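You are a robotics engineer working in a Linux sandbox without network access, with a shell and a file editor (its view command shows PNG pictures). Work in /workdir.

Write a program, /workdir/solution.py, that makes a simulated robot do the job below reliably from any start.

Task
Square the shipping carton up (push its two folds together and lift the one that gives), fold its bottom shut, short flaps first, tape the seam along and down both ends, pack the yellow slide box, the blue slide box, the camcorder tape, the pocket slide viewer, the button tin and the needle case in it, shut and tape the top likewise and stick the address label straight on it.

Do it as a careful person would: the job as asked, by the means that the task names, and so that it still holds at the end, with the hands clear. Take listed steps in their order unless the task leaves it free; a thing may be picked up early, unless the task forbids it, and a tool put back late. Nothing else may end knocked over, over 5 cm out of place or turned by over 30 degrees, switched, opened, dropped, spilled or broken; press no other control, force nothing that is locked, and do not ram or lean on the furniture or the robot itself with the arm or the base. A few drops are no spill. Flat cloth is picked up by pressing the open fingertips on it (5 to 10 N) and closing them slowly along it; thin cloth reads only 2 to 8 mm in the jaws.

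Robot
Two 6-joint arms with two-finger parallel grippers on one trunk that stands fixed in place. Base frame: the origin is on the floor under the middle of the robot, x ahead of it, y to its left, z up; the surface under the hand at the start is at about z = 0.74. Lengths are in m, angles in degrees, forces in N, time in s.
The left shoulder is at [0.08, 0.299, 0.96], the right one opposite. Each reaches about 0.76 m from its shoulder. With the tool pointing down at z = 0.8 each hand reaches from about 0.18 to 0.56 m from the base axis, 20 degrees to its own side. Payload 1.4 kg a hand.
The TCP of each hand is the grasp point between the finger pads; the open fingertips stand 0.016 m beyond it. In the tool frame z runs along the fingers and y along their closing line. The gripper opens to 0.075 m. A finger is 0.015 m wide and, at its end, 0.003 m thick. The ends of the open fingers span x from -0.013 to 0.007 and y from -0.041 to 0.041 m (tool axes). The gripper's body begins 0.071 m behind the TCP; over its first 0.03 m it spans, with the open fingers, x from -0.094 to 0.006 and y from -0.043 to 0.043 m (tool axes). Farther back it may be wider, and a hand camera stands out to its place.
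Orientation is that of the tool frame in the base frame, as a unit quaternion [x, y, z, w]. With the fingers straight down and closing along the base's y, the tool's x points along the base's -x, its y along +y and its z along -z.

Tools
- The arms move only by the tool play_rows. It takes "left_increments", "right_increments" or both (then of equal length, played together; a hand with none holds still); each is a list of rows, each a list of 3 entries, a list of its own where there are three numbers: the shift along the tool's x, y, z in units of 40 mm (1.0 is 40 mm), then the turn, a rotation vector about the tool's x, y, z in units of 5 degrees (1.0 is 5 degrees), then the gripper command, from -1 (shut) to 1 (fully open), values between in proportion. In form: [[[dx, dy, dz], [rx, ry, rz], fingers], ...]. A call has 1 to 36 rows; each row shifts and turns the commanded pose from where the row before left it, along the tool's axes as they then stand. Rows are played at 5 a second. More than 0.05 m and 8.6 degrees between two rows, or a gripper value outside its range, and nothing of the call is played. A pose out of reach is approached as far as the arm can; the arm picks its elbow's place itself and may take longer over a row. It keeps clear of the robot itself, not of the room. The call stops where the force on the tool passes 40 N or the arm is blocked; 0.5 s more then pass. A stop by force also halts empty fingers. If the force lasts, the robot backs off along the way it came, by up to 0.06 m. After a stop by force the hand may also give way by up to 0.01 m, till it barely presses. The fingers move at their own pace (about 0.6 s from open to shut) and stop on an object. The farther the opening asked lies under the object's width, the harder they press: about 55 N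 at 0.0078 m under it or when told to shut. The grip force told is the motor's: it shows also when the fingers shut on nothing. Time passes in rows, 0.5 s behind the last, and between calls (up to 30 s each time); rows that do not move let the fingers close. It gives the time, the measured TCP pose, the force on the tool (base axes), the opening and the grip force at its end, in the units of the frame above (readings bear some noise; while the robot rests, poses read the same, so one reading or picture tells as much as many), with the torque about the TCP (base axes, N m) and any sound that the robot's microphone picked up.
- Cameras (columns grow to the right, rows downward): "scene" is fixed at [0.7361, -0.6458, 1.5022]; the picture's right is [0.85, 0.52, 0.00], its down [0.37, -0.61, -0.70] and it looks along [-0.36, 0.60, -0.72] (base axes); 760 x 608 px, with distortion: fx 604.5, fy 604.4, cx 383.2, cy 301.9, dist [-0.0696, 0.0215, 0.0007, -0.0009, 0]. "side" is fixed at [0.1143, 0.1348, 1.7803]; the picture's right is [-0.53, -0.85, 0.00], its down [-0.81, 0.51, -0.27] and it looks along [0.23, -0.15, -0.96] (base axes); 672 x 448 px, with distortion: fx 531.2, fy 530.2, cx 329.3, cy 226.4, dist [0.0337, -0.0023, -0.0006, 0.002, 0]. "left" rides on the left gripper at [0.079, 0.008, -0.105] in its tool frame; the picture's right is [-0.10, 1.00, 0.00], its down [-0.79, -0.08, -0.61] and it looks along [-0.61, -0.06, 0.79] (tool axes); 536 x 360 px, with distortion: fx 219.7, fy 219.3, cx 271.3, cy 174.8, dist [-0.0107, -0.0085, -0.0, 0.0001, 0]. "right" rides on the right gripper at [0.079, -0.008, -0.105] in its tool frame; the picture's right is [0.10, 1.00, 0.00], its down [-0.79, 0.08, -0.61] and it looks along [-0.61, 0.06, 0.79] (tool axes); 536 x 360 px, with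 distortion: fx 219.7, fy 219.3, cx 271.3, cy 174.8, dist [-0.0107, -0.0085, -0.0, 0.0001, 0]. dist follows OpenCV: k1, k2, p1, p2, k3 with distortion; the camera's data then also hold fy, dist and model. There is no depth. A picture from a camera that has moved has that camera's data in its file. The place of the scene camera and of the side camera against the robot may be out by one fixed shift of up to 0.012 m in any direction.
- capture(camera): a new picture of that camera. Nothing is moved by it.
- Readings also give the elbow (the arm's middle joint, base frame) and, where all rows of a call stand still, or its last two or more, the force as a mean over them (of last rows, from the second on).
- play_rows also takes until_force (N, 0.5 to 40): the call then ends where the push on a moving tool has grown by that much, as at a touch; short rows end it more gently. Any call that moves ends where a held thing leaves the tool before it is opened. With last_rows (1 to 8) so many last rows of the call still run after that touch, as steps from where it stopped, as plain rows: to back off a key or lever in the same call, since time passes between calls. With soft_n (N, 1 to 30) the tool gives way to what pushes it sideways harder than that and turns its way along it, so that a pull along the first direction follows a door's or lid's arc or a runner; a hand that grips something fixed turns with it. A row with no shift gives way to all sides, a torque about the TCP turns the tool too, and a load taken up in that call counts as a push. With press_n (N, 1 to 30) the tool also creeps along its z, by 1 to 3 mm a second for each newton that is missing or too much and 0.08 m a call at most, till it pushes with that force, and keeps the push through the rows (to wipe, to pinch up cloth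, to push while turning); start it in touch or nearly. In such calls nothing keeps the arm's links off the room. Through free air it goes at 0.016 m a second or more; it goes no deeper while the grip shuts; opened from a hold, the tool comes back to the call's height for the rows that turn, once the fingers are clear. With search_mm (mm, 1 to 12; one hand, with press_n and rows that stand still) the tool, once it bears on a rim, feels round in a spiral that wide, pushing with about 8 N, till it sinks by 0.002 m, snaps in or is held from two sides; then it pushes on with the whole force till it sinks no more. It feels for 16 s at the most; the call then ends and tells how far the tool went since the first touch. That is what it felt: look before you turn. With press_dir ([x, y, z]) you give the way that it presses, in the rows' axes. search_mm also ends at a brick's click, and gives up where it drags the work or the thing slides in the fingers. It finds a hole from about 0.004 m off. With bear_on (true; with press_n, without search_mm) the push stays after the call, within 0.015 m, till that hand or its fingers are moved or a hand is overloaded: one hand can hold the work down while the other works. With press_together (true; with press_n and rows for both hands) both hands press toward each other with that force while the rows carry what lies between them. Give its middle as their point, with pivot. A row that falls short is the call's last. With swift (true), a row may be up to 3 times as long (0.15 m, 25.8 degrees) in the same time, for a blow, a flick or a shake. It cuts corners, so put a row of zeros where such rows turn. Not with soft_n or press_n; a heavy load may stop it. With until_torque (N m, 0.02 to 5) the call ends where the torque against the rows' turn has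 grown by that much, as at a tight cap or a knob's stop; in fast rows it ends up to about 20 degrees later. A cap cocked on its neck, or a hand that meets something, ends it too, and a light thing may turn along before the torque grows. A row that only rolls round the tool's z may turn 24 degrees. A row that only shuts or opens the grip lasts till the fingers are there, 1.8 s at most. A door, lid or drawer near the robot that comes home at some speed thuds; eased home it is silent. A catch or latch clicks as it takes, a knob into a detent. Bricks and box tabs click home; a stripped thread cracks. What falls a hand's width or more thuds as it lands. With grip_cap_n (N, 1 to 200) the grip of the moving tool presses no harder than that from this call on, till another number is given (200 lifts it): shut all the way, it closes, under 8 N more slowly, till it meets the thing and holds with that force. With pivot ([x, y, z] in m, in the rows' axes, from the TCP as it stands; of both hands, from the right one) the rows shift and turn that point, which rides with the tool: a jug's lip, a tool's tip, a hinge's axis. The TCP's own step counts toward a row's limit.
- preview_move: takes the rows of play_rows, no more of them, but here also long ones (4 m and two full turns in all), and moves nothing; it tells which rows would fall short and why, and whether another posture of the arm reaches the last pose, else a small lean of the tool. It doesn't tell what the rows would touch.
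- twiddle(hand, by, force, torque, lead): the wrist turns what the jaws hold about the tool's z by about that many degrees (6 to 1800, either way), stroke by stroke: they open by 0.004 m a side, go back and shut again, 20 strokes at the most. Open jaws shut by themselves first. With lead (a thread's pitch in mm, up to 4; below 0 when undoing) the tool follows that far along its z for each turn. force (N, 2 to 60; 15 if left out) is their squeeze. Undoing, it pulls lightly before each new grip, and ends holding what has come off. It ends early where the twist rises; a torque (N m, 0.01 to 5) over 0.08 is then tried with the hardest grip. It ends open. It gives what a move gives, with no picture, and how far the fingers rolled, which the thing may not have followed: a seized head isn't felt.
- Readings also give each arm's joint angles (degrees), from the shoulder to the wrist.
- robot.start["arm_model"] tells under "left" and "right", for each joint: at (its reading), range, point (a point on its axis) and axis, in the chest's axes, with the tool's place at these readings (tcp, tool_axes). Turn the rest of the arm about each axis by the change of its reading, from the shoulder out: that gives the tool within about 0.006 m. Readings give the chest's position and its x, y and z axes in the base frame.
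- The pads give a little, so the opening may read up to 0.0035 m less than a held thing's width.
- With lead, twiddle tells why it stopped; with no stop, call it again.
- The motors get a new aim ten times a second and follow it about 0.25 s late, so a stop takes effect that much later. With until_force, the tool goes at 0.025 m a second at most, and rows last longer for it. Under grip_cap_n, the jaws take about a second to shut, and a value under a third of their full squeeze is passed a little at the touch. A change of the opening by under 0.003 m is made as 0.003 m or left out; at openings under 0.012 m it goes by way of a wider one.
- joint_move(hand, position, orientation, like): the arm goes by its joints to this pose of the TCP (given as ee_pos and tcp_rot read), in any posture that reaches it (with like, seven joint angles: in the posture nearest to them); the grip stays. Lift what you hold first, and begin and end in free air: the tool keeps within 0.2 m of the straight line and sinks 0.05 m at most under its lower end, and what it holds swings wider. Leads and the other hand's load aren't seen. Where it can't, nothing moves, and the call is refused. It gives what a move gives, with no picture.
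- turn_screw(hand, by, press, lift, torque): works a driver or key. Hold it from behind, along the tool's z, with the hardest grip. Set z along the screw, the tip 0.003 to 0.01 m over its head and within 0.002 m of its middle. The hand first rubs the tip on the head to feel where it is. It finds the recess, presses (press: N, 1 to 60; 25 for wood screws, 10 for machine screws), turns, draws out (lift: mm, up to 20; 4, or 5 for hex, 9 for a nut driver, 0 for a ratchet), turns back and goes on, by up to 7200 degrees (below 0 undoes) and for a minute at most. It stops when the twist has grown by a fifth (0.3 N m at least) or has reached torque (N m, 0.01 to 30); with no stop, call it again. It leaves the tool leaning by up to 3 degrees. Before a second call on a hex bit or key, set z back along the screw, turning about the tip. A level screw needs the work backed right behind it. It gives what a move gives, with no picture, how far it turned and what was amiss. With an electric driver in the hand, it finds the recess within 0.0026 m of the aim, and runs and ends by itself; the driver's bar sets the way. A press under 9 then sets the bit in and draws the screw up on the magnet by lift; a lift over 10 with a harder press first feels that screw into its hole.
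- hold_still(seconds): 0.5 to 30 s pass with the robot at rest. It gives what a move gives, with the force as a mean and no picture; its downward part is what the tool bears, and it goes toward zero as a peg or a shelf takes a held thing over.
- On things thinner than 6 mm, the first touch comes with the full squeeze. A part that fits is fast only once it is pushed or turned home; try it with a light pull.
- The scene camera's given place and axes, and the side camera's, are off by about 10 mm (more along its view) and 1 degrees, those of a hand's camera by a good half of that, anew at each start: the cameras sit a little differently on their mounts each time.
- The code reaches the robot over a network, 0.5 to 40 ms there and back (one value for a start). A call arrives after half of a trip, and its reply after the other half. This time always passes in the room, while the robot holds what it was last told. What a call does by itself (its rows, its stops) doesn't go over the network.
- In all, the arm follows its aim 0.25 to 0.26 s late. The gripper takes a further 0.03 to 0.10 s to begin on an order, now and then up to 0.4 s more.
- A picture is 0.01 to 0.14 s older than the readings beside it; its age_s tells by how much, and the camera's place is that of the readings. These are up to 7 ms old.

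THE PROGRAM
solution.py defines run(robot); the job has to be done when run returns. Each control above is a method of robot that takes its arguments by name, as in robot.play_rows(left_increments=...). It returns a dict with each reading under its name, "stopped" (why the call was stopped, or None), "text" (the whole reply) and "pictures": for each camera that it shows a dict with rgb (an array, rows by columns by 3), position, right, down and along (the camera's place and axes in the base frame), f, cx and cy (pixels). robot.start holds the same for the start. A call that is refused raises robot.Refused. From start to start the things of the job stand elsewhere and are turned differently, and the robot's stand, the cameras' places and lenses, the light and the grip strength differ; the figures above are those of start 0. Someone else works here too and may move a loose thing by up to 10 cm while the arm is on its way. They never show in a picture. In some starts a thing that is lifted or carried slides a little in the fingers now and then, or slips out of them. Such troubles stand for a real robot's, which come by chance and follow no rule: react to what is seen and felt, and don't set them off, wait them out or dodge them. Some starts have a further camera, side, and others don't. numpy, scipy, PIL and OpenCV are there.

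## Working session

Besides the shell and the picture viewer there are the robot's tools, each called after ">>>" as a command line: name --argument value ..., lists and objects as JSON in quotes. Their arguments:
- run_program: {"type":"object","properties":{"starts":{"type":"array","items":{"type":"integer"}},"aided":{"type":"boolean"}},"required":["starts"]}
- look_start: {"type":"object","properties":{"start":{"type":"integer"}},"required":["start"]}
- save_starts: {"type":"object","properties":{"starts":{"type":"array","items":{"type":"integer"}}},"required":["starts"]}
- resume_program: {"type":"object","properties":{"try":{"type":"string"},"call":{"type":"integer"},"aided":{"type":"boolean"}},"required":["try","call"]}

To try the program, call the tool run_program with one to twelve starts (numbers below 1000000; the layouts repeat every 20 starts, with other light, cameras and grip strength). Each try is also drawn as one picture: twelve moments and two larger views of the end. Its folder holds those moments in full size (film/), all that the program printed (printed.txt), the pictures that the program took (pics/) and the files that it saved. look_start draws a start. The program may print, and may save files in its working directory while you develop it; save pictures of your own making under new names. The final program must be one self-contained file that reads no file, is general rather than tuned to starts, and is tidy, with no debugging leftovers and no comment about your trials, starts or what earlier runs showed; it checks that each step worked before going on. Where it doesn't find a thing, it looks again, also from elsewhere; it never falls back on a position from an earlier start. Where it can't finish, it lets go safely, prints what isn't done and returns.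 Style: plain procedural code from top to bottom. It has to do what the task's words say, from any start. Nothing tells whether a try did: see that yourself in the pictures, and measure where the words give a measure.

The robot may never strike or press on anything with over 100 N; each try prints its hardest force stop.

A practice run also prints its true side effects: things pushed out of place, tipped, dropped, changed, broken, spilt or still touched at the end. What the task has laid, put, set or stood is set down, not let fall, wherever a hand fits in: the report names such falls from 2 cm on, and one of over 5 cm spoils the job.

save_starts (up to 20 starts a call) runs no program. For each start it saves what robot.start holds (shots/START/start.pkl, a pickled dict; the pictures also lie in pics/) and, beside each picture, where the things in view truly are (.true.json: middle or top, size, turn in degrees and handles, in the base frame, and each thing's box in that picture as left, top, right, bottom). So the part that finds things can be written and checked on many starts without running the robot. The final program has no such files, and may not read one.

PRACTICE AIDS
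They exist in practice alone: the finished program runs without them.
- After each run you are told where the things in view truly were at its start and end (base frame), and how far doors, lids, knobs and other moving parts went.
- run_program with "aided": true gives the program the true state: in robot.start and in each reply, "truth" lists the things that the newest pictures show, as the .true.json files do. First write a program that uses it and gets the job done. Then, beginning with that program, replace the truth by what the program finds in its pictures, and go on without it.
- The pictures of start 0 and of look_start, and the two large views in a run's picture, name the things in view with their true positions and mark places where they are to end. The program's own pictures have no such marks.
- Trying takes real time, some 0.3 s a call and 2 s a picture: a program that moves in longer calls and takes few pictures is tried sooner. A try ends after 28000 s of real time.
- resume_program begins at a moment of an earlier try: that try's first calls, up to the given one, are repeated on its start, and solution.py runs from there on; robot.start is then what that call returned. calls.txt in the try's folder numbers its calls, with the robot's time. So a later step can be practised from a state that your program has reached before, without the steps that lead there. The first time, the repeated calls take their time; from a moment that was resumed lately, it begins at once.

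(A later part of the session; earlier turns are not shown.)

```bash
cd /workdir && for s in 1006 903 104 617 205 720 802; do echo == $s; grep -a "TAPE" runs/070_start$s/log.txt | cut -c1-260; done; cat tools/lg.sh; ls runs/070_start104 | head -20
```

```text
== 1006
45 TAPE [64 67 67 68 68 67 65 62 56 53 47 39 42 22 53]
109 TAPE [58 63 65 64 62 61 58 54 52 46 41 34 44 47 37]
== 903
45 TAPE [62 63 48 50 48 42 37 37 35 31 25 25 25  0  0]
56 TAPE [69 66 42 51 45 41 40 38 34 30 29 25 28  0  0]
67 TAPE [64 66 46 46 45 43 39 36 33 32 27  0  0  0  0]
131 TAPE [59 66 51 48 47 41 43 37 35 31 29 24 45  0  0]
142 TAPE [55 64 55 46 47 44 39 38 33 31 29 24 17  0  0]
153 TAPE [59 62 52 47 46 44 38 37 36 32 29 25 18  0  0]
== 104
45 TAPE [70 68 56 52 47 55 47 49 48 50 49 52 51  0  0]
56 TAPE [67 68 55 52 45 43 39 68 49 50 51 52 52  0  0]
67 TAPE [70 72 54 48 47 42 42 72 51 51 50 50 51  0  0]
== 617
43 TAPE [70 68 52 50 48 45 71 69 31 28 26 23 25  0  0]
54 TAPE [68 70 50 51 47 47 45 51 73 29 27  0  0  0  0]
65 TAPE [74 71 51 51 46 47 45 48 71 60 27  0  0  0  0]
== 205
45 TAPE [68 65 63 62 65 65 69 67 64 64 58 58 55 59  0]
56 TAPE [72 72 60 61 63 63 68 67 59 59 54 52 29  0  0]
== 720
50 TAPE [74 75 47 43 41 36 34 31 29 26 22 19 12  0  0]
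== 802
46 TAPE [66 65 66 70 72 71 68 68 64 58 55 47 46 30  0]
57 TAPE [68 66 66 68 70 72 70 67 62 62 56 51 47  0  0]
68 TAPE [68 68 65 67 71 66 70 64 62 60 53 50 45  0  0]
136 TAPE [58 59 68 70 71 70 67 65 59 55 50 45 41 54  0]
# lg.sh run from to [grep -v pattern]
awk "/CHECK $2 /,/CHECK $3 /" runs/$1/log.txt | grep -v -E "^sweep|^ +~|^    [a-zA-Z_]+[\(\[ ].*[\(=]|Traceback|^$|left the tool|${4:-ZZZ}" | sed 's/  */ /g; s/\[ /[/g; s/\. / /g; s/\.\]/]/g; s/File "solution.py", //; s/ [a-z]*f=-\?1\b//g; s/ [br]w=[0-9]*//g; s/0\.\([0-9]\)/.\1/g' | cut -c1-200 | awk '/^ (l |roll|TXT)/{printf " |%s",$0; next}{printf "\n%s",$0}' | sed 's/TXT [0-9]* heard://g; s/ roll \[[^]]*\]/ /g'; echo
calls.txt
ck_cal.pkl
ck_clear0.pkl
ck_folded.pkl
ck_gun0.pkl
ck_open0.pkl
ck_shorts0.pkl
ck_started0.pkl
ck_stood.pkl
ck_taped.pkl
ck_taped0.pkl
ck_tube.pkl
film
film.png
log.txt
pics
printed.txt
snap_000_flat.pkl
snap_001_box.pkl
snap_002_pick.pkl
```

```bash
cd /workdir && cat tools/sv.py; python3 tools/sv.py 070_start903 '045:slr,056:r,131:sr' 3 536
```

```text
# sv.py run 'pat[:cam],...' cols width [cx cy cz r]: montage of snaps with the fitted faces
exec(open('/workdir/tools/lib.py').read())
r,pat=sys.argv[1:3]; cols=int(sys.argv[3]); w=int(sys.argv[4]); ims=[];labs=[]
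for r in r.split(','):
  for q in pat.split(','):
    q,_,cams=q.partition(':')
    for f in sorted(glob.glob(f'{rd(r)}/snap_{q}*.pkl')):
        d=pickle.load(open(f,'rb'))
        for p in d[0]:
            if cams and p['name'][0] not in cams: continue
            im=p['rgb'][...,::-1].copy()
            if len(d)>4 and len(sys.argv)<6: im=drawn(p,d[4],w)
            elif p['name'] in HANDS: im=cv2.resize(cv2.rotate(im,cv2.ROTATE_180)[:,28:508],(w,w*3//4),interpolation=cv2.INTER_CUBIC)
            else:
                v=np.array(sys.argv[5:9] or [0.37,-0.06,0.87,0.25],float); c=v[:3]; u=project(p,c); k=w/(2*v[3]*p['f']/np.linalg.norm(c-p['T'][:3,3]))
                im=cv2.warpAffine(im,np.array([[k,0,w/2-k*u[0]],[0,k,w*3/8-k*u[1]]]),(w,w*3//4),flags=cv2.INTER_CUBIC)
            ims.append((255*(im/255.)**0.8).astype(np.uint8)); labs.append(r[-2:]+' '+os.path.basename(f)[5:-4])
montage(ims,'/workdir/v/m.png',cols,w,labs)
```

View /workdir/v/m.png

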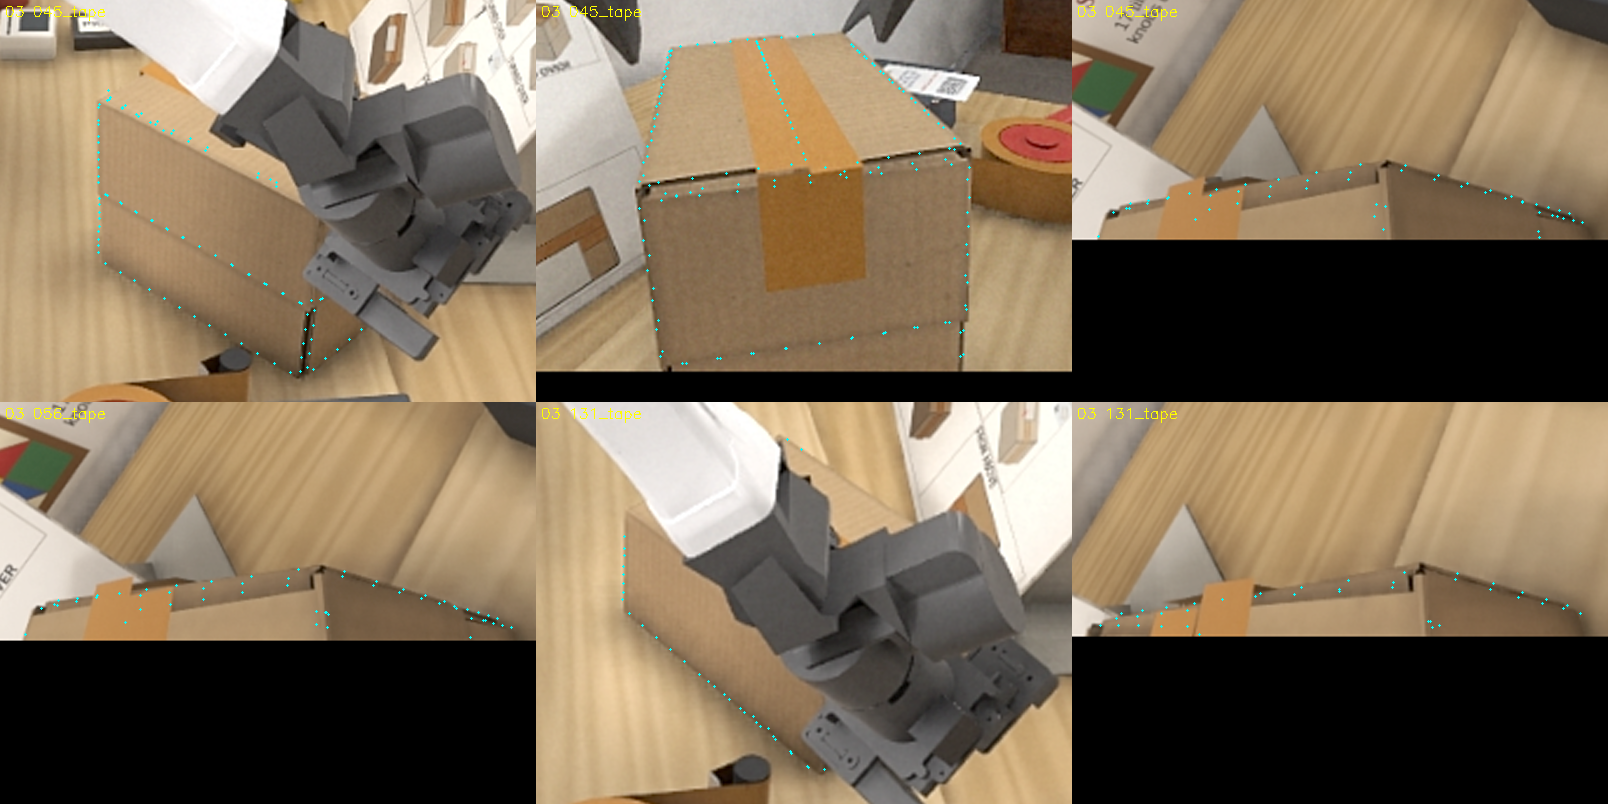

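```bash
cd /workdir && cat src/kin.py src/arm.py
```

```text
import re
from contextlib import suppress

import numpy as np
import cv2
from scipy.spatial.transform import Rotation as Rot
from scipy.optimize import least_squares

HANDS = ('left', 'right')
SIDE = {'left': 1.0, 'right': -1.0}
X, Y, Z = np.eye(3)
DOWN = np.diag([-1.0, 1.0, -1.0])
LIMITS = np.array([[-148, 148], [-88, 118], [-70, 85], [-88, 88], [-88, 88], [-118, 118]], float)
LINKS = np.array([[0.02, 0, 0], [0, 0, 0.264], [0.245, 0, 0.06], [0.074, 0, 0], [0.1663, 0, 0], [0, 0, -0.044]])
SHOULDERS = {hand: np.array([0.06, 0.3 * SIDE[hand], 0.96]) for hand in HANDS}
AXES = (Z, Y, Y, Y, Z, X)
TOOL_AT_ZERO = np.array([[0, 0, 1.0], [0, 1, 0], [-1, 0, 0]])
# The robot's base, in a frame that is made level with the bench once that has been seen.
BASE = np.eye(4)


def vec(*a):
    return np.array(a, float)


def unit(v):
    return np.asarray(v, float) / np.linalg.norm(v)


def turn(axis, degrees):
    """Rotation by the axis' length times the degrees, of which there may be many."""
    if np.ndim(degrees) == 0:
        return cv2.Rodrigues(np.asarray(axis, float) * np.radians(degrees))[0]
    return Rot.from_rotvec(np.outer(degrees, axis), degrees=True).as_matrix().reshape(*np.shape(degrees), 3, 3)


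def rotvec(R):
    return np.degrees(Rot.from_matrix(R).as_rotvec())


def frame(p, R=np.eye(3)):
    T = np.zeros(np.broadcast_shapes(np.shape(p)[:-1], R.shape[:-2]) + (4, 4))
    T[..., :3, :3], T[..., :3, 3], T[..., 3, 3] = R, p, 1
    return T


def inverse(T):
    return frame(-T[:3, :3].T @ T[:3, 3], T[:3, :3].T)


def apply(T, points):
    return np.asarray(points, float) @ T[:3, :3].T + T[:3, 3]


def joints_of(reply, hand):
    q, s = reply[hand + '_joint angles'], -SIDE[hand]
    return vec(s * q[0], q[1], q[3] - 90, q[4], -s * (q[5] - 90), s * q[6])


def chain(hand, q):
    """Tool frame, joint points and joint axes for the joint angles q."""
    R = BASE[:3, :3] @ turn(Z, 0 * q[..., 0])
    p = BASE[:3, 3] + R @ SHOULDERS[hand]
    points, axes = [], []
    for k, (axis, link) in enumerate(zip(AXES, LINKS)):
        points.append(p)
        axes.append(R @ axis)
        R = R @ turn(axis, q[..., k])
        p = p + R @ link
    return frame(p, R @ TOOL_AT_ZERO), np.stack(points, -2), np.stack(axes, -2)


def forward(hand, q):
    return chain(hand, q)[0]


def angle_of(y, x):
    return np.degrees(np.arctan2(y, x))


def joints_for(hand, T):
    """Joint angles, elbow up, that put the tool at T."""
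    T = inverse(BASE) @ T
    w = T[..., :3, :] @ vec(-0.044, 0, -0.1663, 1) - SHOULDERS[hand]
    a1 = angle_of(w[..., 1], w[..., 0])
    z = (turn(Z, -a1) @ T[..., :3, :3])[..., 2]
    pitch = (angle_of(-z[..., 2], z[..., 0]) + 90) % 360 - 90
    a5 = np.degrees(np.arcsin(np.clip(z[..., 1], -1, 1)))
    r = np.hypot(w[..., 0], w[..., 1]) - 0.02 - 0.074 * np.cos(np.radians(pitch))
    h = w[..., 2] + 0.074 * np.sin(np.radians(pitch))
    upper, fore = 0.264, np.hypot(0.245, 0.06)
    fold = (r * r + h * h - upper ** 2 - fore ** 2) / (2 * upper * fore)
    bend = np.arccos(np.clip(fold, -1, 1))
    a2 = angle_of(r, h) - angle_of(fore * np.sin(bend), upper + fore * np.cos(bend))
    a3 = np.degrees(bend) - angle_of(0.245, 0.06)
    rest = np.swapaxes(turn(Z, a1) @ turn(Y, pitch) @ turn(Z, a5), -1, -2) @ T[..., :3, :3]
    return np.stack([a1, a2, a3, pitch - a2 - a3, a5, angle_of(rest[..., 2, 1], rest[..., 1, 1])], -1)


def margin(hand, T):
    """Degrees that the nearest joint has left at the pose T."""
    q = joints_for(hand, T)
    return np.minimum(q - LIMITS[:, 0], LIMITS[:, 1] - q).min(-1)


def aim(yaw=0.0, lean=0.0, roll=0.0):
    """Tool axes: fingers leant from straight down toward the heading yaw, then rolled."""
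    return turn(Z, yaw) @ turn(Y, -lean) @ DOWN @ turn(Z, roll)


# ---------------------------------------------------------------- moving the arms

MASSES = (0.12, 1.3, 0.85, 0.46, 0.37, 0.7)
FLEX = vec(0.05, 0.068, 0.02, 0.21, 0.18, 0.2)
PLAY = vec(0, 0.2, 0.17, 0.13, 0.12, 0)
DRAG = vec(0.57, 0.065, 0.04, 0.03, 0.14, 0.11)
FRICTION = vec(0.25, 0.6, 0.7, 0.55, 0.4, 0.4)
STIFFNESS = vec(80, 80, 80, 10, 10, 10)
OPEN, SHUT = 1.0, -1.0
S = {}


class Failed(Exception):
    pass


def require(fact, trouble):
    if not fact:
        raise Failed(trouble)


def reading(reply, hand):
    return BASE @ frame(reply[hand + '_ee_pos'], Rot.from_quat(reply[hand + '_tcp_rot']).as_matrix())


def begin(robot):
    S.update(robot=robot, reply=robot.start, mount={}, things={}, solids={}, carried={}, adrift=set())
    S['command'] = {h: reading(robot.start, h) for h in HANDS}
    S['goal'] = {h: reading(robot.start, h) for h in HANDS}
    S['grip'] = {h: OPEN for h in HANDS}
    S['push'] = {h: np.zeros(3) for h in HANDS}
    S['contact'] = {h: vec(0, 0, 0.016) for h in HANDS}
    S['load'] = {h: (np.zeros(3), np.zeros(3)) for h in HANDS}
    for key in ('offset', 'lead', 'way'):
        S[key] = {h: np.zeros(6) for h in HANDS}


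def droop(hand, q):
    """How far the links give under their own weight, unseen by the motors."""
    T, P, A = chain(hand, q)
    middles = np.array([P[1], (P[1] + P[2]) / 2, (P[2] + P[3]) / 2, P[3] * 0.25 + P[4] * 0.75,
                        P[4] + 0.035 * T[:3, 2], P[4] + 0.08 * T[:3, 2]])
    arms = np.array([np.array(MASSES[j:]) @ (middles[j:] - P[j]) for j in range(6)])
    torque = (np.cross(arms, -9.81 * Z) * A).sum(1)
    return FLEX * torque + PLAY * np.tanh(torque / 0.1)


def link_angles(hand):
    """The joint angles behind the gears, but for the encoders' offsets."""
    q = (joints_of(S['reply'], hand) + joints_for(hand, reading(S['reply'], hand))) / 2
    if abs(q - joints_of(S['reply'], hand)).max() > 0.3:
        q = joints_of(S['reply'], hand)
    behind = q - joints_for(hand, S['command'][hand])
    trail = np.clip(behind, -1.5 * FRICTION, 1.5 * FRICTION)
    return q + droop(hand, q) + DRAG * trail + FLEX * STIFFNESS * np.radians(behind - trail)


def pose(hand):
    return forward(hand, link_angles(hand) + S['offset'][hand])


def width(hand):
    return S['reply'][hand + '_width']


def opening(metres):
    return float(np.clip(metres / 0.0375 - 1, -1, 1))


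def between(A, B, share):
    return frame(A[:3, 3] + share * (B[:3, 3] - A[:3, 3]), A[:3, :3] @ turn(rotvec(A[:3, :3].T @ B[:3, :3]), share))


def distance(A, B):
    return np.linalg.norm(A[:3, 3] - B[:3, 3]), np.linalg.norm(rotvec(A[:3, :3].T @ B[:3, :3]))


def play(steps, **options):
    """Send steps of commanded poses and grips as rows, and carry on past those that fall short."""
    hands = list(steps[0])
    for _ in range(12 + len(steps) // 30):
        rows, last = [], {h: (S['command'][h], None) for h in hands}
        for step in steps:
            far, angle = np.max([distance(last[h][0], step[h][0]) for h in hands], 0)
            parts = int(max(far / 0.049, angle / 8.5)) + 1
            rows += [{h: (between(last[h][0], step[h][0], (k + 1) / parts), step[h][1]) for h in hands} for k in range(parts)]
            last = step
        increments = {h + '_increments': [] for h in hands}
        for h in hands:
            for A, (B, grip) in zip([S['command'][h]] + [row[h][0] for row in rows], [row[h] for row in rows[:36]]):
                by = inverse(A) @ B
                increments[h + '_increments'].append([(by[:3, 3] / 0.04).tolist(), (rotvec(by[:3, :3]) / 5).tolist(), grip])
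        S['reply'] = S['robot'].play_rows(**increments, **options)
        short = re.search(r'(left|right) hand out of reach\D*(\d+).*?short by ([\d.]+) m', S['reply']['text'])
        played, stopped = int(short[2]) if short else 36, S['reply']['stopped']
        steps = rows[played:]
        for h in hands:
            S['command'][h], S['grip'][h] = rows[:played][-1][h]
            if stopped:
                anchor(h)
        if stopped:
            return stopped
        if short:
            hand, by = short[1], float(short[3])
            S['command'][hand] = shifted(S['command'][hand], by * unit((reading(S['reply'], hand) - S['command'][hand])[:3, 3]))
            S['adrift'].add(hand)
            require(by < 0.06, f'the {hand} arm is at the end of its reach')
        if not steps:
            return None
    raise Failed('an arm keeps falling short of its way')


def anchor(hand):
    """Note that the robot has made the measured pose its commanded one."""
    S['command'][hand], S['lead'][hand], S['way'][hand] = reading(S['reply'], hand), np.zeros(6), np.zeros(6)
    S['goal'][hand], S['push'][hand] = pose(hand), np.zeros(3)
    S['adrift'].discard(hand)


def regain(hand):
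    """After a row that fell short, the commanded pose is only roughly known until a joint move sets it."""
    now = S['reply']
    try:
        S['reply'] = S['robot'].joint_move(hand=hand, position=now[hand + '_ee_pos'], orientation=now[hand + '_tcp_rot'],
                                           like=now[hand + '_joint angles'])
    except S['robot'].Refused:
        return
    anchor(hand)


def give(hand, q, force, at):
    """The degrees by which the joints' aims must lead for the hand to push with the force at a point of the tool."""
    T, P, A = chain(hand, q)
    return (np.cross(apply(T, at) - P, force) * A).sum(1) * (np.degrees(1 / STIFFNESS) + FLEX)


def move(paths, speed=0.2, spin=36.0, grip=None, push=None, wait=0, least=1, **options):
    """Take the hands together through their lists of true poses."""
    paths = {h: [p] if isinstance(p, np.ndarray) and p.ndim == 2 else list(p) for h, p in paths.items()}
    legs = max(len(p) for p in paths.values())
    paths = {h: [S['goal'][h]] + p + p[-1:] * (legs - len(p)) for h, p in paths.items()}
    steps, last = [], {h: joints_for(h, S['goal'][h]) for h in paths}
    push = {h: np.asarray((push or {}).get(h, np.zeros(3)), float) for h in paths}
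    for leg in range(legs):
        far, angle = np.max([distance(p[leg], p[leg + 1]) for p in paths.values()], 0)
        count = int(max(least, np.ceil(5 * far / speed - 0.05), np.ceil(5 * angle / spin - 0.05)))
        for i in range(count):
            steps.append({})
            for h, p in paths.items():
                q = joints_for(h, between(p[leg], p[leg + 1], (i + 1) / count))
                if np.any(q < LIMITS[:, 0] - 8) or np.any(q > LIMITS[:, 1] + 8) or q[2] < -76:
                    raise Failed(f'the {h} arm cannot reach a pose on its way (joints {q.round()})')
                S['way'][h] = np.clip(S['way'][h] + (q - last[h]) / 0.4, -1, 1)
                force = S['push'][h] + (push[h] - S['push'][h]) * (leg + (i + 1) / count) / legs
                motor = (q - S['offset'][h] - droop(h, q) + S['lead'][h] + FRICTION * S['way'][h]
                         + give(h, q, force, S['contact'][h]) + give(h, q, *S['load'][h]))
                last[h], motor = q, np.clip(motor, LIMITS[:, 0] + 0.5, LIMITS[:, 1] - 0.5)
                steps[-1][h] = forward(h, motor), (grip or {}).get(h, S['grip'][h])
    for h, p in paths.items():
        S['goal'][h], S['push'][h] = p[-1], push[h]
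    stopped = play(steps + steps[-1:] * wait, **options)
    if stopped and 'left the tool' in stopped and not S['carried']:
        return move({h: p[-1] for h, p in paths.items()}, speed, spin, grip, push, wait, least, **options)
    return stopped


def settle(hands, within=0.0015, tries=5):
    """Take out what the soft joints fall short of the goal."""
    for _ in range(tries):
        short = {h: S['goal'][h][:3, 3] - pose(h)[:3, 3] for h in hands}
        off = [h for h in hands if np.any(abs(short[h]) > within)]
        if not off:
            return
        for h in off:
            beyond = shifted(S['goal'][h], np.clip(short[h], -0.008, 0.008))
            S['lead'][h] = S['lead'][h] + joints_for(h, beyond) - joints_for(h, S['goal'][h])
        move({h: S['goal'][h] for h in off})


def force_for(hand, lead):
    """The force at the hand's point of contact that comes of the joints' aims leading by these degrees."""
    T, P, A = chain(hand, joints_for(hand, pose(hand)))
    unit_leads = np.cross(A, apply(T, S['contact'][hand]) - P) * (np.degrees(1 / STIFFNESS) + FLEX)[:, None]
    return np.linalg.lstsq(unit_leads / FRICTION[:, None], lead / FRICTION, rcond=None)[0]


def pushing(hand):
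    """The force with which the hand pushes, by how far its joints trail their aims."""
    q = joints_for(hand, reading(S['reply'], hand))
    return force_for(hand, joints_for(hand, S['command'][hand]) - q - give(hand, q, *S['load'][hand]))


def track(paths, most=16.0, **options):
    """Take the hands pose by pose against a resistance, each time making up for what they fell short."""
    paths = {h: [p] if isinstance(p, np.ndarray) and p.ndim == 2 else list(p) for h, p in paths.items()}
    for k in range(max(len(p) for p in paths.values())):
        stopped = move({h: p[min(k, len(p) - 1)] for h, p in paths.items()}, **options)
        if stopped:
            return stopped
        for h in paths:
            pressed = S['push'][h] / (np.linalg.norm(S['push'][h]) + 1e-9)
            beyond = apply(pose(h), S['contact'][h]) - apply(S['goal'][h], S['contact'][h])
            wanted = shifted(S['goal'][h], pressed * max(pressed @ beyond, -0.012))
            lead = S['lead'][h] + 0.9 * (joints_for(h, wanted) - joints_for(h, pose(h)))
            S['lead'][h] = lead * min(1, most / (np.linalg.norm(force_for(h, lead)) + 1e-9))
    return None


def go(hand, path, grip=None, exact=False, **options):
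    stopped = move({hand: path}, grip=None if grip is None else {hand: grip}, **options)
    if exact and not stopped:
        settle([hand])
    return stopped


def fingers(hand, grip, **options):
    return play([{hand: (S['command'][hand], grip)}] * 2, **options)


def relax(hand):
    S['lead'][hand] = np.zeros(6)


def shifted(T, *by):
    return frame(T[:3, 3] + np.ravel(by), T[:3, :3])


def tip(point, R, at=(0, 0, 0.016)):
    """The pose that has the fingertips, or another spot of the tool, at the point."""
    return frame(np.asarray(point) - R @ at, R)


def swing(goals, grip=None, **options):
    """Go through free air by the joints' shortest way."""
    paths = {}
    for h, T in goals.items():
        a, b = joints_for(h, S['goal'][h]), joints_for(h, T)
        paths[h] = a, b
    count = int(max(abs(b - a).max() for a, b in paths.values()) / 14) + 1
    return move({h: [forward(h, q) for q in np.linspace(a, b, count + 1)[1:]] for h, (a, b) in paths.items()},
                grip=grip, **options)


# ---------------------------------------------------------------- keeping clear

PARK = {h: frame([0.27, 0.30 * SIDE[h], 1.07], aim(0, 25)) for h in HANDS}
STAND = [(frame([0, 0, 0.77]), (0.165, 0.42, 0.075)), (frame([0, 0, 1.1]), (0.035, 0.035, 0.4)),
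         (frame([0.5, 0, 0.649]), (0.5, 1, 0.1))]


def balls(hand, q, gap):
    """Middles and radii of balls that stand for the arm, its hand with the jaws so far apart, and its load."""
    T, P, A = chain(hand, q)
    tool = [(x, s * (gap / 2 + y), z, r) for x, y, z, r in (
        (0, 0, 0.011, 0.005), (-0.004, 0.002, -0.004, 0.008), (-0.008, 0.004, -0.022, 0.012),
        (-0.006, 0.012, -0.052, 0.015), (-0.03, 0.008, -0.045, 0.014), (-0.056, 0.012, -0.06, 0.015)) for s in (-1, 1)]
    tool += [(x, y, -0.086, 0.019) for x in (-0.01, -0.044, -0.078) for y in (-0.03, 0, 0.03)]
    tool += [(0.079, 0.008 * SIDE[hand], -0.11, 0.021), (0.045, 0, -0.12, 0.01), (0.015, 0, -0.13, 0.01),
             (-0.044, 0, -0.125, 0.033), *S['carried'].get(hand, ())]
    tool = np.array(tool)
    elbow, wrist, middle, up = P[..., 2, :], P[..., 3, :], P[..., 4, :], A[..., 4, :]
    arm = np.stack([*np.linspace(elbow, wrist, 7), *np.linspace(P[..., 1, :], elbow, 6)[1:-1], middle, middle + 0.06 * up,
                    (wrist + middle) / 2 + 0.035 * up], -2)
    tips = tool[:, :3] @ np.swapaxes(T[..., :3, :3], -1, -2) + T[..., None, :3, 3]
    return np.concatenate([tips, arm], -2), np.r_[tool[:, 3], np.full(14, 0.038)]


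def apart(first, second):
    (a, ra), (b, rb) = first, second
    squares = (a * a).sum(-1)[..., None] + (b * b).sum(-1)[..., None, :] - 2 * a @ np.swapaxes(b, -1, -2)
    return (np.sqrt(abs(squares)) - ra[:, None] - rb).min((-1, -2))


def room(spheres, solids, skip=0):
    """How far the balls, but for the first few, are from the boxes (frame, half sizes)."""
    least = np.ones(spheres[0].shape[:-2])
    for T, half in solids:
        out = abs((spheres[0] - T[:3, 3]) @ T[:3, :3]) - half
        gaps = np.linalg.norm(np.maximum(out, 0), axis=-1) + np.minimum(out.max(-1), 0) - spheres[1]
        least = np.minimum(least, gaps[..., skip:].min(-1))
    return least


def route(hand, goal, gap):
    """Poses that lead to the goal by the joints, as high and far round as it takes to keep clear."""
    mate = HANDS[hand == 'left']
    other = balls(mate, joints_for(mate, S['goal'][mate]), width(mate))
    a, b = joints_for(hand, S['goal'][hand]), joints_for(hand, goal)

    def raised(q, by):
        return np.clip(q + by * vec(0, -0.7, -0.3, 0.6, 0, 0), LIMITS[:, 0] + 4, LIMITS[:, 1] - 4) if by else q

    def cost(p, q):
        far = abs((q - p) * vec(1, 1, 1, 0.6, 0.5, 0.3)).max()
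        swept = balls(hand, np.linspace(p, q, int(far / 2) + 2), gap)
        free = np.minimum(apart(swept, other), room(swept, STAND + list(S['solids'].values())))
        return far * (1 + np.mean((np.maximum(0.03 - free, 0) / 0.01) ** 3)) + 2

    nodes = [a, b] + [raised(q, by) for q in (a, b, (a + b) / 2) for by in (8, 20, 36)] + [joints_for(hand, PARK[hand])]
    routes, done = {0: (0.0, [0])}, set()
    while 1 not in done:
        i = min(routes.keys() - done, key=routes.get)
        done.add(i)
        for j in set(range(len(nodes))) - done if i != 1 else ():
            routes[j] = min(routes.get(j, (np.inf, [])), (routes[i][0] + cost(nodes[i], nodes[j]), routes[i][1] + [j]))
    stops = [nodes[i] for i in routes[1][1]]
    return [forward(hand, k) for p, q in zip(stops, stops[1:]) for k in np.linspace(p, q, int(abs(q - p).max() / 14) + 2)[1:]]


def travel(hand, goal, grip=None):
    """Go through free air; where something is met on the way, rise and go on from there."""
    if hand in S['adrift']:
        regain(hand)
    relax(hand)
    for _ in range(3):
        gap = max(width(hand), 0 if grip is None else (grip + 1) * 0.0375)
        stopped = go(hand, route(hand, goal, gap), grip, speed=0.22, spin=40)
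        if not stopped or 'left the tool' in stopped:
            return
        go(hand, shifted(S['goal'][hand], 0, 0, 0.025), speed=0.08)
    raise Failed(f'something is in the way of the {hand} arm')


def shortage(share):
    return 3 * np.maximum(1 - share, 0) ** 2


def merit(hand, paths, solids, gap=0.0):
    """What each of many paths (path, step, 4, 4) is worth by the reach and the room that it leaves."""
    swept = balls(hand, joints_for(hand, paths), gap)
    free = np.minimum(room(swept, solids), room(swept, STAND, 6)).min(1)
    return -shortage(margin(hand, paths).min(1) / 12) - shortage((free + 0.004) / 0.012)
```

```bash
cd /workdir && cat src/model.py tools/lib.py src/dbg.py src/aid.py; sed -n 1,60p src/see.py
```

```text
# ---------------------------------------------------------------- the things of the job

BOARD = 0.749
TIP = vec(0, 0, 0.016)

# The carton's frame is in its middle, with x along the seam and z toward the flaps in hand.
LONG, WIDE, HIGH, FLAP = 0.11, 0.075, 0.048, 0.075
HINGES = {'left': frame([-LONG, 0, 0.044], turn(Z, -90)), 'right': frame([LONG, 0, 0.044], turn(Z, 90)),
          'front': frame([0, -WIDE, HIGH]), 'back': frame([0, WIDE, HIGH], turn(Z, 180))}
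FOLDED = dict.fromkeys(HINGES, 90)
ON_FLAPS, ON_SIDE, ON_BOTTOM = BOARD + 0.124, BOARD + 0.077, BOARD + 0.05
LYING = np.array([-Y, Z, -X]).T

# The gun's frame has x from the handle to the nose and z out of its upper side.
ROLLER = vec(0.141, -0.050, 0)
TURNING_GRIP = frame([-0.045, -0.0176, 0], aim(0, 0))
TAPING_GRIP = frame([-0.041, -0.0176, 0], aim(0, 6, 180))
GUN_BALLS = np.array([(x, -0.0176, 0, 0.02) for x in (-0.138, -0.105, -0.075)]
                     + [(0.038, 0.01, 0, 0.053), (0.12, -0.035, 0, 0.032)])

# Sizes of the goods in the order of packing, each with its place: row, the hand's lean, and what it is laid on.
GOODS = {'pocket slide viewer': ((0.056, 0.060, 0.034), 1, 36, None),
         'button tin': ((0.054, 0.054, 0.026), -1, 36, None),
         'yellow slide box': ((0.075, 0.054, 0.030), 1, 8, None),
         'blue slide box': ((0.075, 0.054, 0.030), -1, 8, None),
         'camcorder tape': ((0.075, 0.053, 0.018), 0.6, 8, 'yellow slide box'),
         'needle case': ((0.080, 0.030, 0.020), -1, 8, 'blue slide box')}


def crease(name, skew):
    """Frame of a flap's crease when the short walls are off square by the skew, the front wall staying put."""
    T = HINGES[name]
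    aside = (turn(Z, skew) @ Y - Y) * (T[1, 3] + WIDE)
    return frame(T[:3, 3] + aside, turn(Z, skew * (name in HANDS)) @ T[:3, :3])


def flap(name, angle=0):
    """Frame of a flap folded in by the angle: x along its crease, y out of its inner face."""
    return S['carton'] @ crease(name, S['skew']) @ frame([0, 0, 0], turn(X, -angle))


def heading(T):
    return angle_of(T[1, 0], T[0, 0])


def placed(x, y, z, yaw):
    return frame([x, y, z], turn(Z, yaw))


def rectangle(x0, x1, y0, y1, z):
    return np.array([[x0, y0, z], [x1, y0, z], [x1, y1, z], [x0, y1, z]])


def carton_faces(skew, upper, lower):
    """Walls and flaps of the carton, with the upper flaps folded in the order of HINGES and the lower ones alike."""
    faces = []
    for name, fold in zip(HINGES, upper):
        T, w = crease(name, skew), WIDE if name in HANDS else LONG
        card = rectangle(0.002 - w, w - 0.002, 0, FLAP, 0.002)
        faces += [apply(T, rectangle(-w, w, -2 * T[2, 3], 0, 0.002) @ turn(X, -90)),
                  apply(T, card @ turn(X, fold - 90)), apply(T, card @ turn(X, lower - 90)) * [1, 1, -1]]
    return faces


def flat_faces():
    """The upper side of the flat carton, in a frame on the floor under the middle of its lower long wall."""
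    faces = [rectangle(*x, *y, 0) for h, y in ((0.044, (-0.038, 0.108)), (HIGH, (-0.258, -0.042)))
             for x in ((h, h + FLAP), (-h - FLAP, -h), (-h, h))]
    return [face + np.outer(BOARD + np.interp(face[:, 1], [-0.04, 0.11], [0.012, 0.007]), Z) for face in faces]


def disc(x, y, z, radius):
    return vec(x, y, z) + turn(Z, np.arange(0, 360, 20)) @ (1.015 * radius * X)


def labelled(size, colour, a, b):
    x, y, z = np.array(size) / 2
    return [(rectangle(-x, x, -y, y, z), colour), (rectangle(-a, a, -b, b, z), PAPER)]


# The upper sides of the things, in the colours that they have beside such wood.
WOOD, PAPER, RED, SLATE = (178, 140, 94), (222, 215, 198), (195, 75, 68), (68, 68, 68)
LOOKS = {'yellow slide box': labelled((0.075, 0.054, 0.030), (235, 195, 65), 0.03, 0.015),
         'blue slide box': labelled((0.075, 0.054, 0.030), (65, 90, 145), 0.03, 0.015),
         'camcorder tape': labelled((0.075, 0.053, 0.018), SLATE, 0.0305, 0.015),
         'needle case': labelled((0.080, 0.030, 0.020), (72, 118, 72), 0.033, 0.0085),
         'button tin': [(disc(0, 0, 0.013, 0.027), (170, 62, 58)), (disc(0, 0, 0.013, 0.0205), PAPER)],
         'pocket slide viewer': [(rectangle(-0.028, 0.028, -0.03, 0.03, 0.017), PAPER),
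                                 (rectangle(-0.021, 0.021, -0.023, 0.008, 0.017), (55, 58, 60)),
                                 (rectangle(-0.026, 0.026, 0.0175, 0.0205, 0.017), SLATE)],
         'tape gun': [(disc(0.038, 0.01, 0.024, 0.053), (205, 135, 65)), (disc(0.038, 0.01, 0.024, 0.0365), RED),
                      (rectangle(-0.153, -0.02, -0.0286, -0.0066, 0.0135), RED), (disc(0.141, -0.05, 0.025, 0.012), SLATE)],
         'address label': [(rectangle(-0.025, 0.083, -0.058, 0.058, 0), (85, 85, 85)),
                           (rectangle(-0.057, 0.057, -0.038, 0.038, 0), (235, 230, 225))]}
LEVELS = {name: BOARD + size[2] / 2 for name, (size, *_) in GOODS.items()} | {'tape gun': 0.778, 'address label': 0.824}
BULK = ({name: (np.eye(4), vec(*size) / 2) for name, (size, *_) in GOODS.items()}
        | {'tape gun': (np.eye(4), (0.154, 0.063, 0.029)), 'address label': (frame([0.013, 0, -0.04]), (0.07, 0.058, 0.04))})
import sys,pickle,glob,os,json
sys.path.insert(0,'/workdir/tools')
from mont import montage
for _p in ['kin','arm','see','model','find','job','run']:
    if os.path.exists(f'/workdir/src/{_p}.py'): exec(compile(open(f'/workdir/src/{_p}.py').read(),_p+'.py','exec'))
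np.set_printoptions(precision=3,suppress=True,linewidth=200)
def rd(r): return (glob.glob(f'/workdir/runs/{r}')+glob.glob(f'/workdir/runs/{r}*'))[0]
def snaps(r,pat='*'): return [pickle.load(open(f,'rb')) for f in sorted(glob.glob(f'{rd(r)}/snap_{pat}.pkl'))]
def plan(p,x0,x1,y0,y1,z,step,tick=0.02,T=np.eye(4)):
    im=sample(p,apply(T,grid(x0,x1,y0,y1,z,step)))[...,::-1].copy()
    for x in np.arange(np.ceil(x0/tick)*tick,x1,tick):
        cv2.putText(im,'%d'%round(x*1000),(0,int((x1-x)/step)+4),0,0.4,(255,0,0),1)
        for y in np.arange(np.ceil(y0/tick)*tick,y1,tick):
            cv2.circle(im,(int(round((y1-y)/step)),int(round((x1-x)/step))),1,(255,255,0),-1)
    for y in np.arange(np.ceil(y0/tick)*tick,y1,tick): cv2.putText(im,'%d'%round(y*1000),(int((y1-y)/step)-12,10),0,0.4,(255,0,0),1)
    return im
def survey_of(r):
    st,n=pickle.load(open(rd(r)+'/ck_cal.pkl','rb')); S.update(st); S.setdefault('things',{})
    pics=pickle.load(open(rd(r)+'/survey.pkl','rb'))
    if isinstance(pics,tuple):
        pics=pics[0]; S['mount'].update(S['fixed'])
        for p in pics: p['joints']={h:p['q'] if h==p['name'] else joints_for(h,PARK[h]) for h in HANDS}; p['gaps']=dict.fromkeys(HANDS,0.075)
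    return pics
def tri(obs):
    H=np.zeros((3,3)); g=np.zeros(3)
    for p,uv in obs:
        r=p['T'][:3,:3]@bearings(p,uv)[0]; A=np.eye(3)-np.outer(r,r); H+=A; g+=A@p['T'][:3,3]
    return np.linalg.solve(H,g)
def cloud(pics):
    F=[features(p,S['free'].get(p['name'],np.full(p['rgb'].shape[:2],255,np.uint8))) for p in pics]; out=[]
    for i in range(len(pics)):
        for j in range(i):
            A,B=pics[i]['T'],pics[j]['T']; a,b=matches(F[i],F[j],A,B)
            if len(a)==0: continue
            ra,rb=a@A[:3,:3].T,b@B[:3,:3].T; d=B[:3,3]-A[:3,3]; c=(ra*rb).sum(1)
            s=(ra@d-c*(rb@d))/(1-c*c); t=(c*(ra@d)-rb@d)/(1-c*c); P=A[:3,3]+ra*s[:,None]; Q=B[:3,3]+rb*t[:,None]
            k=(c<0.96)&(np.linalg.norm(P-Q,axis=1)<0.002); out.append(np.c_[(P+Q)[k]/2,np.tile([i,j],(k.sum(),1))])
    return np.vstack(out)
def truth_of(i):
    T={}
    for f in glob.glob(f'/workdir/shots/{i}/pics/*.true.json'):
        d=json.load(open(f))
        for t in (d if isinstance(d,list) else d['things']): T[t['name']]=t
    return T
S.setdefault('carried',{})
def ready(p,P=None,w=None):
    p['tones']=tones(p['rgb'])
    if P is None: P={h:(p['T']@inverse(S['mount'][h]) if p['name']==h else PARK[h]) for h in HANDS}
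    p['clear']=clear_of(p,[balls(h,joints_for(h,P[h]),0.075 if w is None else w[h+'_width']) for h in HANDS]); return p
def drawn(p,faces,w=520,zoom=True):
    f,s=ticks(faces); V=np.vstack(faces); a,b=f@V,s@V; m=(a+b)/2
    seen=(sample(p,m[None],p['clear'])[0]>0)&~hidden(faces,p['T'][:3,3],m)
    u=project(p,m); H,W=p['rgb'].shape[:2]; ok=(u>0).all(1)&(u<[W,H]).all(1)
    lo,hi=(u[ok].min(0)-15,u[ok].max(0)+15) if ok.any() and zoom else (np.zeros(2),vec(W,H))
    k=min(w/(hi-lo)[0],w*.75/(hi-lo)[1])*(-1 if p['name'] in HANDS else 1); c=(lo+hi)/2
    im=cv2.warpAffine(p['rgb'][...,::-1],np.array([[k,0,w/2-k*c[0]],[0,k,w*3/8-k*c[1]]]),(w,w*3//4),flags=cv2.INTER_CUBIC)
    for q in u[seen]: cv2.circle(im,tuple(np.round((q-c)*k+[w/2,w*3/8]).astype(int).tolist()),1,(255,255,0),-1)
    return im

import pickle,base64,zlib,time
np.set_printoptions(precision=3,suppress=True,linewidth=200)
say=print; T0=time.time()
def print(*a):
    with open('log.txt','a') as f: say(*a,file=f)
class Counter:
    def __init__(s,robot,n): s.r=robot; s.n=n; s.start=robot.start; s.Refused=robot.Refused; s.truth={}
    def __getattr__(s,k):
        def f(**a):
            if s.n>1900 or time.time()-T0>4200: raise SystemExit('budget')
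            out=getattr(s.r,k)(**a); s.n+=1
            if out.get('stopped'): print('  STOP',s.n,out['stopped'][:200])
            for line in out['text'].split('\n'):
                if any(w in line for w in ('sound','short','heard','note')): print('  TXT',s.n,line[:200])
            if k=='capture':
                for t in out.get('truth',[]): s.truth[t['name']]=t
            return out
        return f
def check(name):
    S['base']=BASE; S['nsnap']=NSNAP[0]
    pickle.dump(({k:v for k,v in S.items() if k!='robot'},S['robot'].n),open(f'ck_{name}.pkl','wb'))
    print('CHECK',name,S['robot'].n,'t',S['reply']['t'],'wall',round(time.time()-T0))
NSNAP=[0]
def snap(name,cams=('scene','side'),say=True):
    S['robot'].truth={}; out=[]
    for c in cams:
        out.append(look(c))
    T=S['robot'].truth
    pickle.dump((out,T,{h:pose(h) for h in HANDS},{k:v for k,v in S['reply'].items() if k not in('pictures','truth')}),open(f'snap_{NSNAP[0]:03d}_{name}.pkl','wb'))
    if say:
        c=T.get('shipping carton',{})
        print(NSNAP[0],name,c.get('centre'),c.get('yaw'),c.get('tilt'),angles(T))
    S['robot'].truth={}
    NSNAP[0]+=1
    return T
def tell(*hands):
    for h in hands:
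        P=pose(h); G=S['goal'][h]
        print('   ',h,P[:3,3],'err',((P[:3,3]-G[:3,3])*1000).round(1),rotvec(P[:3,:3]@G[:3,:3].T).round(1),'F',S['reply'][h+'_ft_force'],'w',width(h))
NAMES={}
def start(robot,todo):
    names='cal tube stood folded taped upright packed folded2 taped2 label home'.split(); NAMES.update(zip([t for t,_ in todo],names))
    st=start_state(robot); return todo[names.index(st)+1 if st else 0:names.index(LAST or 'home')+1]
def failed(e):
    import traceback; print('FAILED',e,[f.name for f in traceback.extract_tb(e.__traceback__)][1:]); note('failed','scene','left','right')
def start_state(robot):
    if STATE is None:
        begin(Counter(robot,0)); S['truth0']={t['name']:t for t in robot.start.get('truth',[])}
        return None
    st,n,STAGE=min(pickle.loads(zlib.decompress(base64.b64decode(STATE))),key=lambda s:abs(s[0]['reply']['t']-robot.start['t'])/1000+sum(abs(np.subtract(s[0]['reply'][k],robot.start[k])).sum() for k in('left_ee_pos','right_ee_pos')))
    BASE[:]=st.get('base',np.eye(4)); NSNAP[0]=st.get('nsnap',0)
    begin(robot); S.update(st); S['robot']=Counter(robot,n)
    S.setdefault('push',{h:np.zeros(3) for h in HANDS})
    S.setdefault('load',{h:(np.zeros(3),np.zeros(3)) for h in HANDS})
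    return STAGE
def force(h,at=None):
    at=S['contact'][h] if at is None else at
    q=joints_for(h,reading(S['reply'],h)); T,P,A=chain(h,q+S['offset'][h])
    tau=np.radians(joints_for(h,S['command'][h])-q-give(h,q,*S['load'][h]))*STIFFNESS
    J=np.cross(A,apply(T,at)-P); w=1/(np.radians(FRICTION)*STIFFNESS)
    return np.linalg.lstsq(J*w[:,None],tau*w,rcond=None)[0].round(1)
def tf(*hands):
    print('     ',*[f"{h[0]} {apply(pose(h),S['contact'][h])} e{((apply(pose(h),S['contact'][h])-apply(S['goal'][h],S['contact'][h]))*1000).round().astype(int)} f{force(h)}" for h in hands])
def part(T,n):
    t=T.get('shipping carton '+n); return None if t is None else np.array(t['centre'])
def parts(T):
    print('     ',' '.join(''.join(w[0] for w in n.split()[2:])+str(t['centre']) for n,t in T.items() if 'now' in t))
def model_parts(th,flap):
    c,s=np.cos(np.radians(th)),np.sin(np.radians(th)); out={}
    walls={'front':(vec(-.075*c,-.075*s,0),Y,.048),'back':(vec(.075*c,.075*s,0),-Y,.048),'right':(vec(.11,0,0),vec(-s,c,0),.044),'left':(vec(-.11,0,0),vec(s,-c,0),.044)}
    for n,(p,inw,h) in walls.items():
        out[n+' wall']=p
        for e,sg in(('bottom',1),('top',-1)):
            a=np.radians(flap.get(f'{n} {e} flap',0)); out[f'{n} {e} flap']=p+sg*Z*(h+.0375*np.cos(a))+inw*.0375*np.sin(a)
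    return out
def true_carton(T,guess,th=90):
    obs={n[16:]:np.array(t['centre']) for n,t in T.items() if n.startswith('shipping carton ') and 'now' in t}
    if 'shipping carton' in T: obs['front wall']=np.array(T['shipping carton']['centre'])
    fl={n[16:]:t['now'] for n,t in T.items() if 'now' in t}
    th=fl.get('left wall',fl.get('right wall',180-fl.get('back wall',180-th))); M=model_parts(th,fl)
    def un(x): return frame(guess[:3,3]+x[:3],turn(x[3:],57.3)@guess[:3,:3])
    r=least_squares(lambda x:np.r_[np.ravel([apply(un(x),M[n])-p for n,p in obs.items()]),x*1e-3],np.zeros(6)); C=un(r.x)
    ('    carton',C[:3,3],'x',C[:3,0],'z',C[:3,2],'head %.1f th %.0f res %.4f'%(np.degrees(np.arctan2(C[1,0],C[0,0])),th,abs(r.fun).max()))
    return C,th
def note(name,*cams):
    if cams: snap(name,cams)
    else: print(name)
    print('     ',*[f"{h[0]} {apply(pose(h),S['contact'][h])} e{((apply(pose(h),S['contact'][h])-apply(S['goal'][h],S['contact'][h]))*1000).round().astype(int)} f{force(h).round().astype(int)} w{width(h)*1000:.1f}" for h in HANDS])
def mark(name): check(name+'%d'%S['turned'])
def rolled(step):
    C=S['carton']; print('   roll',np.round(step,3),(apply(inverse(C)@pose('right'),S['contact']['right'])*1000).round(),(C[:3,:3].T@force('right')).round(1))
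def keep(name,pics,faces):
    T=dict(S['robot'].truth); S['robot'].truth={}
    if len(pics)<7:
        pickle.dump(([{k:v for k,v in p.items() if k!='tones'} for p in pics],T,{h:pose(h) for h in HANDS},{k:v for k,v in S['reply'].items() if k not in('pictures','truth')},faces,{k:S.get(k) for k in('carton','skew','turned','wood','gun hold','things')}),open(f'snap_{NSNAP[0]:03d}_{name.split()[-1]}.pkl','wb'))
    NSNAP[0]+=1; return T
def saw(name,pics,G,*scores):
    T=keep(name,pics,[apply(G,f) for f in ([f for f,_ in LOOKS[name]] if name in LOOKS else flat_faces())]) if len(pics)<7 else S['robot'].truth
    t=T.get({'tape gun':'red tape gun','flat':'shipping carton'}.get(name,name))
    print(NSNAP[0]-1,name,G[:3,3],'%.0f'%heading(G),np.round(scores,2),*(('vs truth',((G[:3,3]-t['centre'])*1000).round(),round((heading(G)-t['yaw']+45)%90-45),'tilt',t['tilt']) if t else ()))
def angles(T): return ' '.join(''.join(w[0] for w in n.split()[2:])+'=%d'%t['now'] for n,t in sorted(T.items()) if 'now' in t and abs(t['now'])>1)
def seen_carton(pics,C0,by,upper,support):
    C=S['carton']; T=keep('carton',pics,[apply(shifted(C,0,0,by[2]),f) for f in carton_faces(S['skew'],upper+by[5:],90*S['turned'])]); F=frame([0,0,0],turn(X,180*S['turned'])); tr=''
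    if sum('now' in t for t in T.values())>2:
        mid=C@frame((turn(Z,S['skew'])@Y-Y)*WIDE); B=true_carton(T,mid@F,90+S['skew'])[0]@F
        tr='vs truth %s %.1f tilt %.0f'%(((mid-B)[:3,3]*1000).round(),heading(C)-heading(B),np.linalg.norm(rotvec(B[:3,:3]@C[:3,:3].T)[:2]))
    print(NSNAP[0]-1,'carton',C[:3,3],'%.1f'%heading(C),'by',(by[:3]*1000).round(),'%.1f'%by[3],'th %.0f'%(90+S['skew']),(upper+by[5:]).round(),'s%.2f'%support,tr,angles(T))
def seen_gun(pics,G,by,support):
    saw('tape gun',pics,G,support); print('    slid',(by[:3]*1000).round(),by[3:].round(1))
def seen_flat(pics,faces,by,support):
    T=keep('flat',pics,faces); print(NSNAP[0]-1,'flat by',(by[:3]*1000).round(),by[3:].round(1),'s%.2f'%support,T.get('shipping carton',{}).get('centre'),angles(T))


# ---------------------------------------------------------------- cameras

def given_place(picture):
    u, _, v = np.linalg.svd(np.array([picture['right'], picture['down'], picture['along']], float).T)
    return frame(picture['position'], u @ v)


def camera_place(picture, offset, mount):
    name = picture['name']
    return forward(name, picture['joints'][name] + offset[name]) @ mount[name] if name in HANDS else mount[name]


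def look(camera):
    """A new picture, with the arms' state and the camera's true place."""
    picture = dict(S['robot'].capture(camera=camera)['pictures'][camera], name=camera,
                   joints={h: link_angles(h) for h in HANDS}, gaps={h: width(h) for h in HANDS})
    carrier = reading(S['reply'], camera) if camera in HANDS else np.eye(4)
    S['mount'].setdefault(camera, inverse(carrier) @ given_place(picture))
    return dict(picture, T=camera_place(picture, S['offset'], S['mount']))


def lens(picture):
    K = np.array([[picture['f'], 0, picture['cx']], [0, picture.get('fy', picture['f']), picture['cy']], [0, 0, 1]])
    return K, np.array(picture.get('dist', np.zeros(5)), float)


def project(picture, points):
    K, (k1, k2, p1, p2, k3) = lens(picture)
    c = apply(inverse(picture['T']), points)
    depth = np.maximum(c[..., 2], 1e-3)
    x, y = c[..., 0] / depth, c[..., 1] / depth
    r = np.minimum(x * x + y * y, 10)
    s = 1 + k1 * r + k2 * r * r + k3 * r ** 3
    u = (x * s + 2 * p1 * x * y + p2 * (r + 2 * x * x)) * K[0, 0] + K[0, 2]
    v = (y * s + p1 * (r + 2 * y * y) + 2 * p2 * x * y) * K[1, 1] + K[1, 2]
    unseen = (c[..., 2] < 0.01) | (r > 1.5 * (K[0, 2] ** 2 + K[1, 2] ** 2) / K[0, 0] ** 2)
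    return np.where(unseen[..., None], -99.0, np.stack([u, v], -1))


def bearings(picture, pixels):
    n = cv2.undistortPoints(np.asarray(pixels, float).reshape(-1, 1, 2), *lens(picture)).reshape(-1, 2)
    rays = np.c_[n, np.ones(len(n))]
    return rays / np.linalg.norm(rays, axis=1, keepdims=True)


def grid(x0, x1, y0, y1, z, step):
    x, y = np.meshgrid(np.arange(x1, x0, -step), np.arange(y1, y0, -step), indexing='ij')
    return np.stack([x, y, np.full(x.shape, z)], -1)


def sample(picture, points, image=None):
    return cv2.remap(picture['rgb'] if image is None else image, project(picture, points).astype(np.float32),
                     None, cv2.INTER_LINEAR)


def features(picture, mask):
    """SIFT points of the picture itself and of the table as seen from above."""
    sift = cv2.SIFT_create(nfeatures=600, contrastThreshold=0.015, edgeThreshold=8, enable_precise_upscale=True)
```

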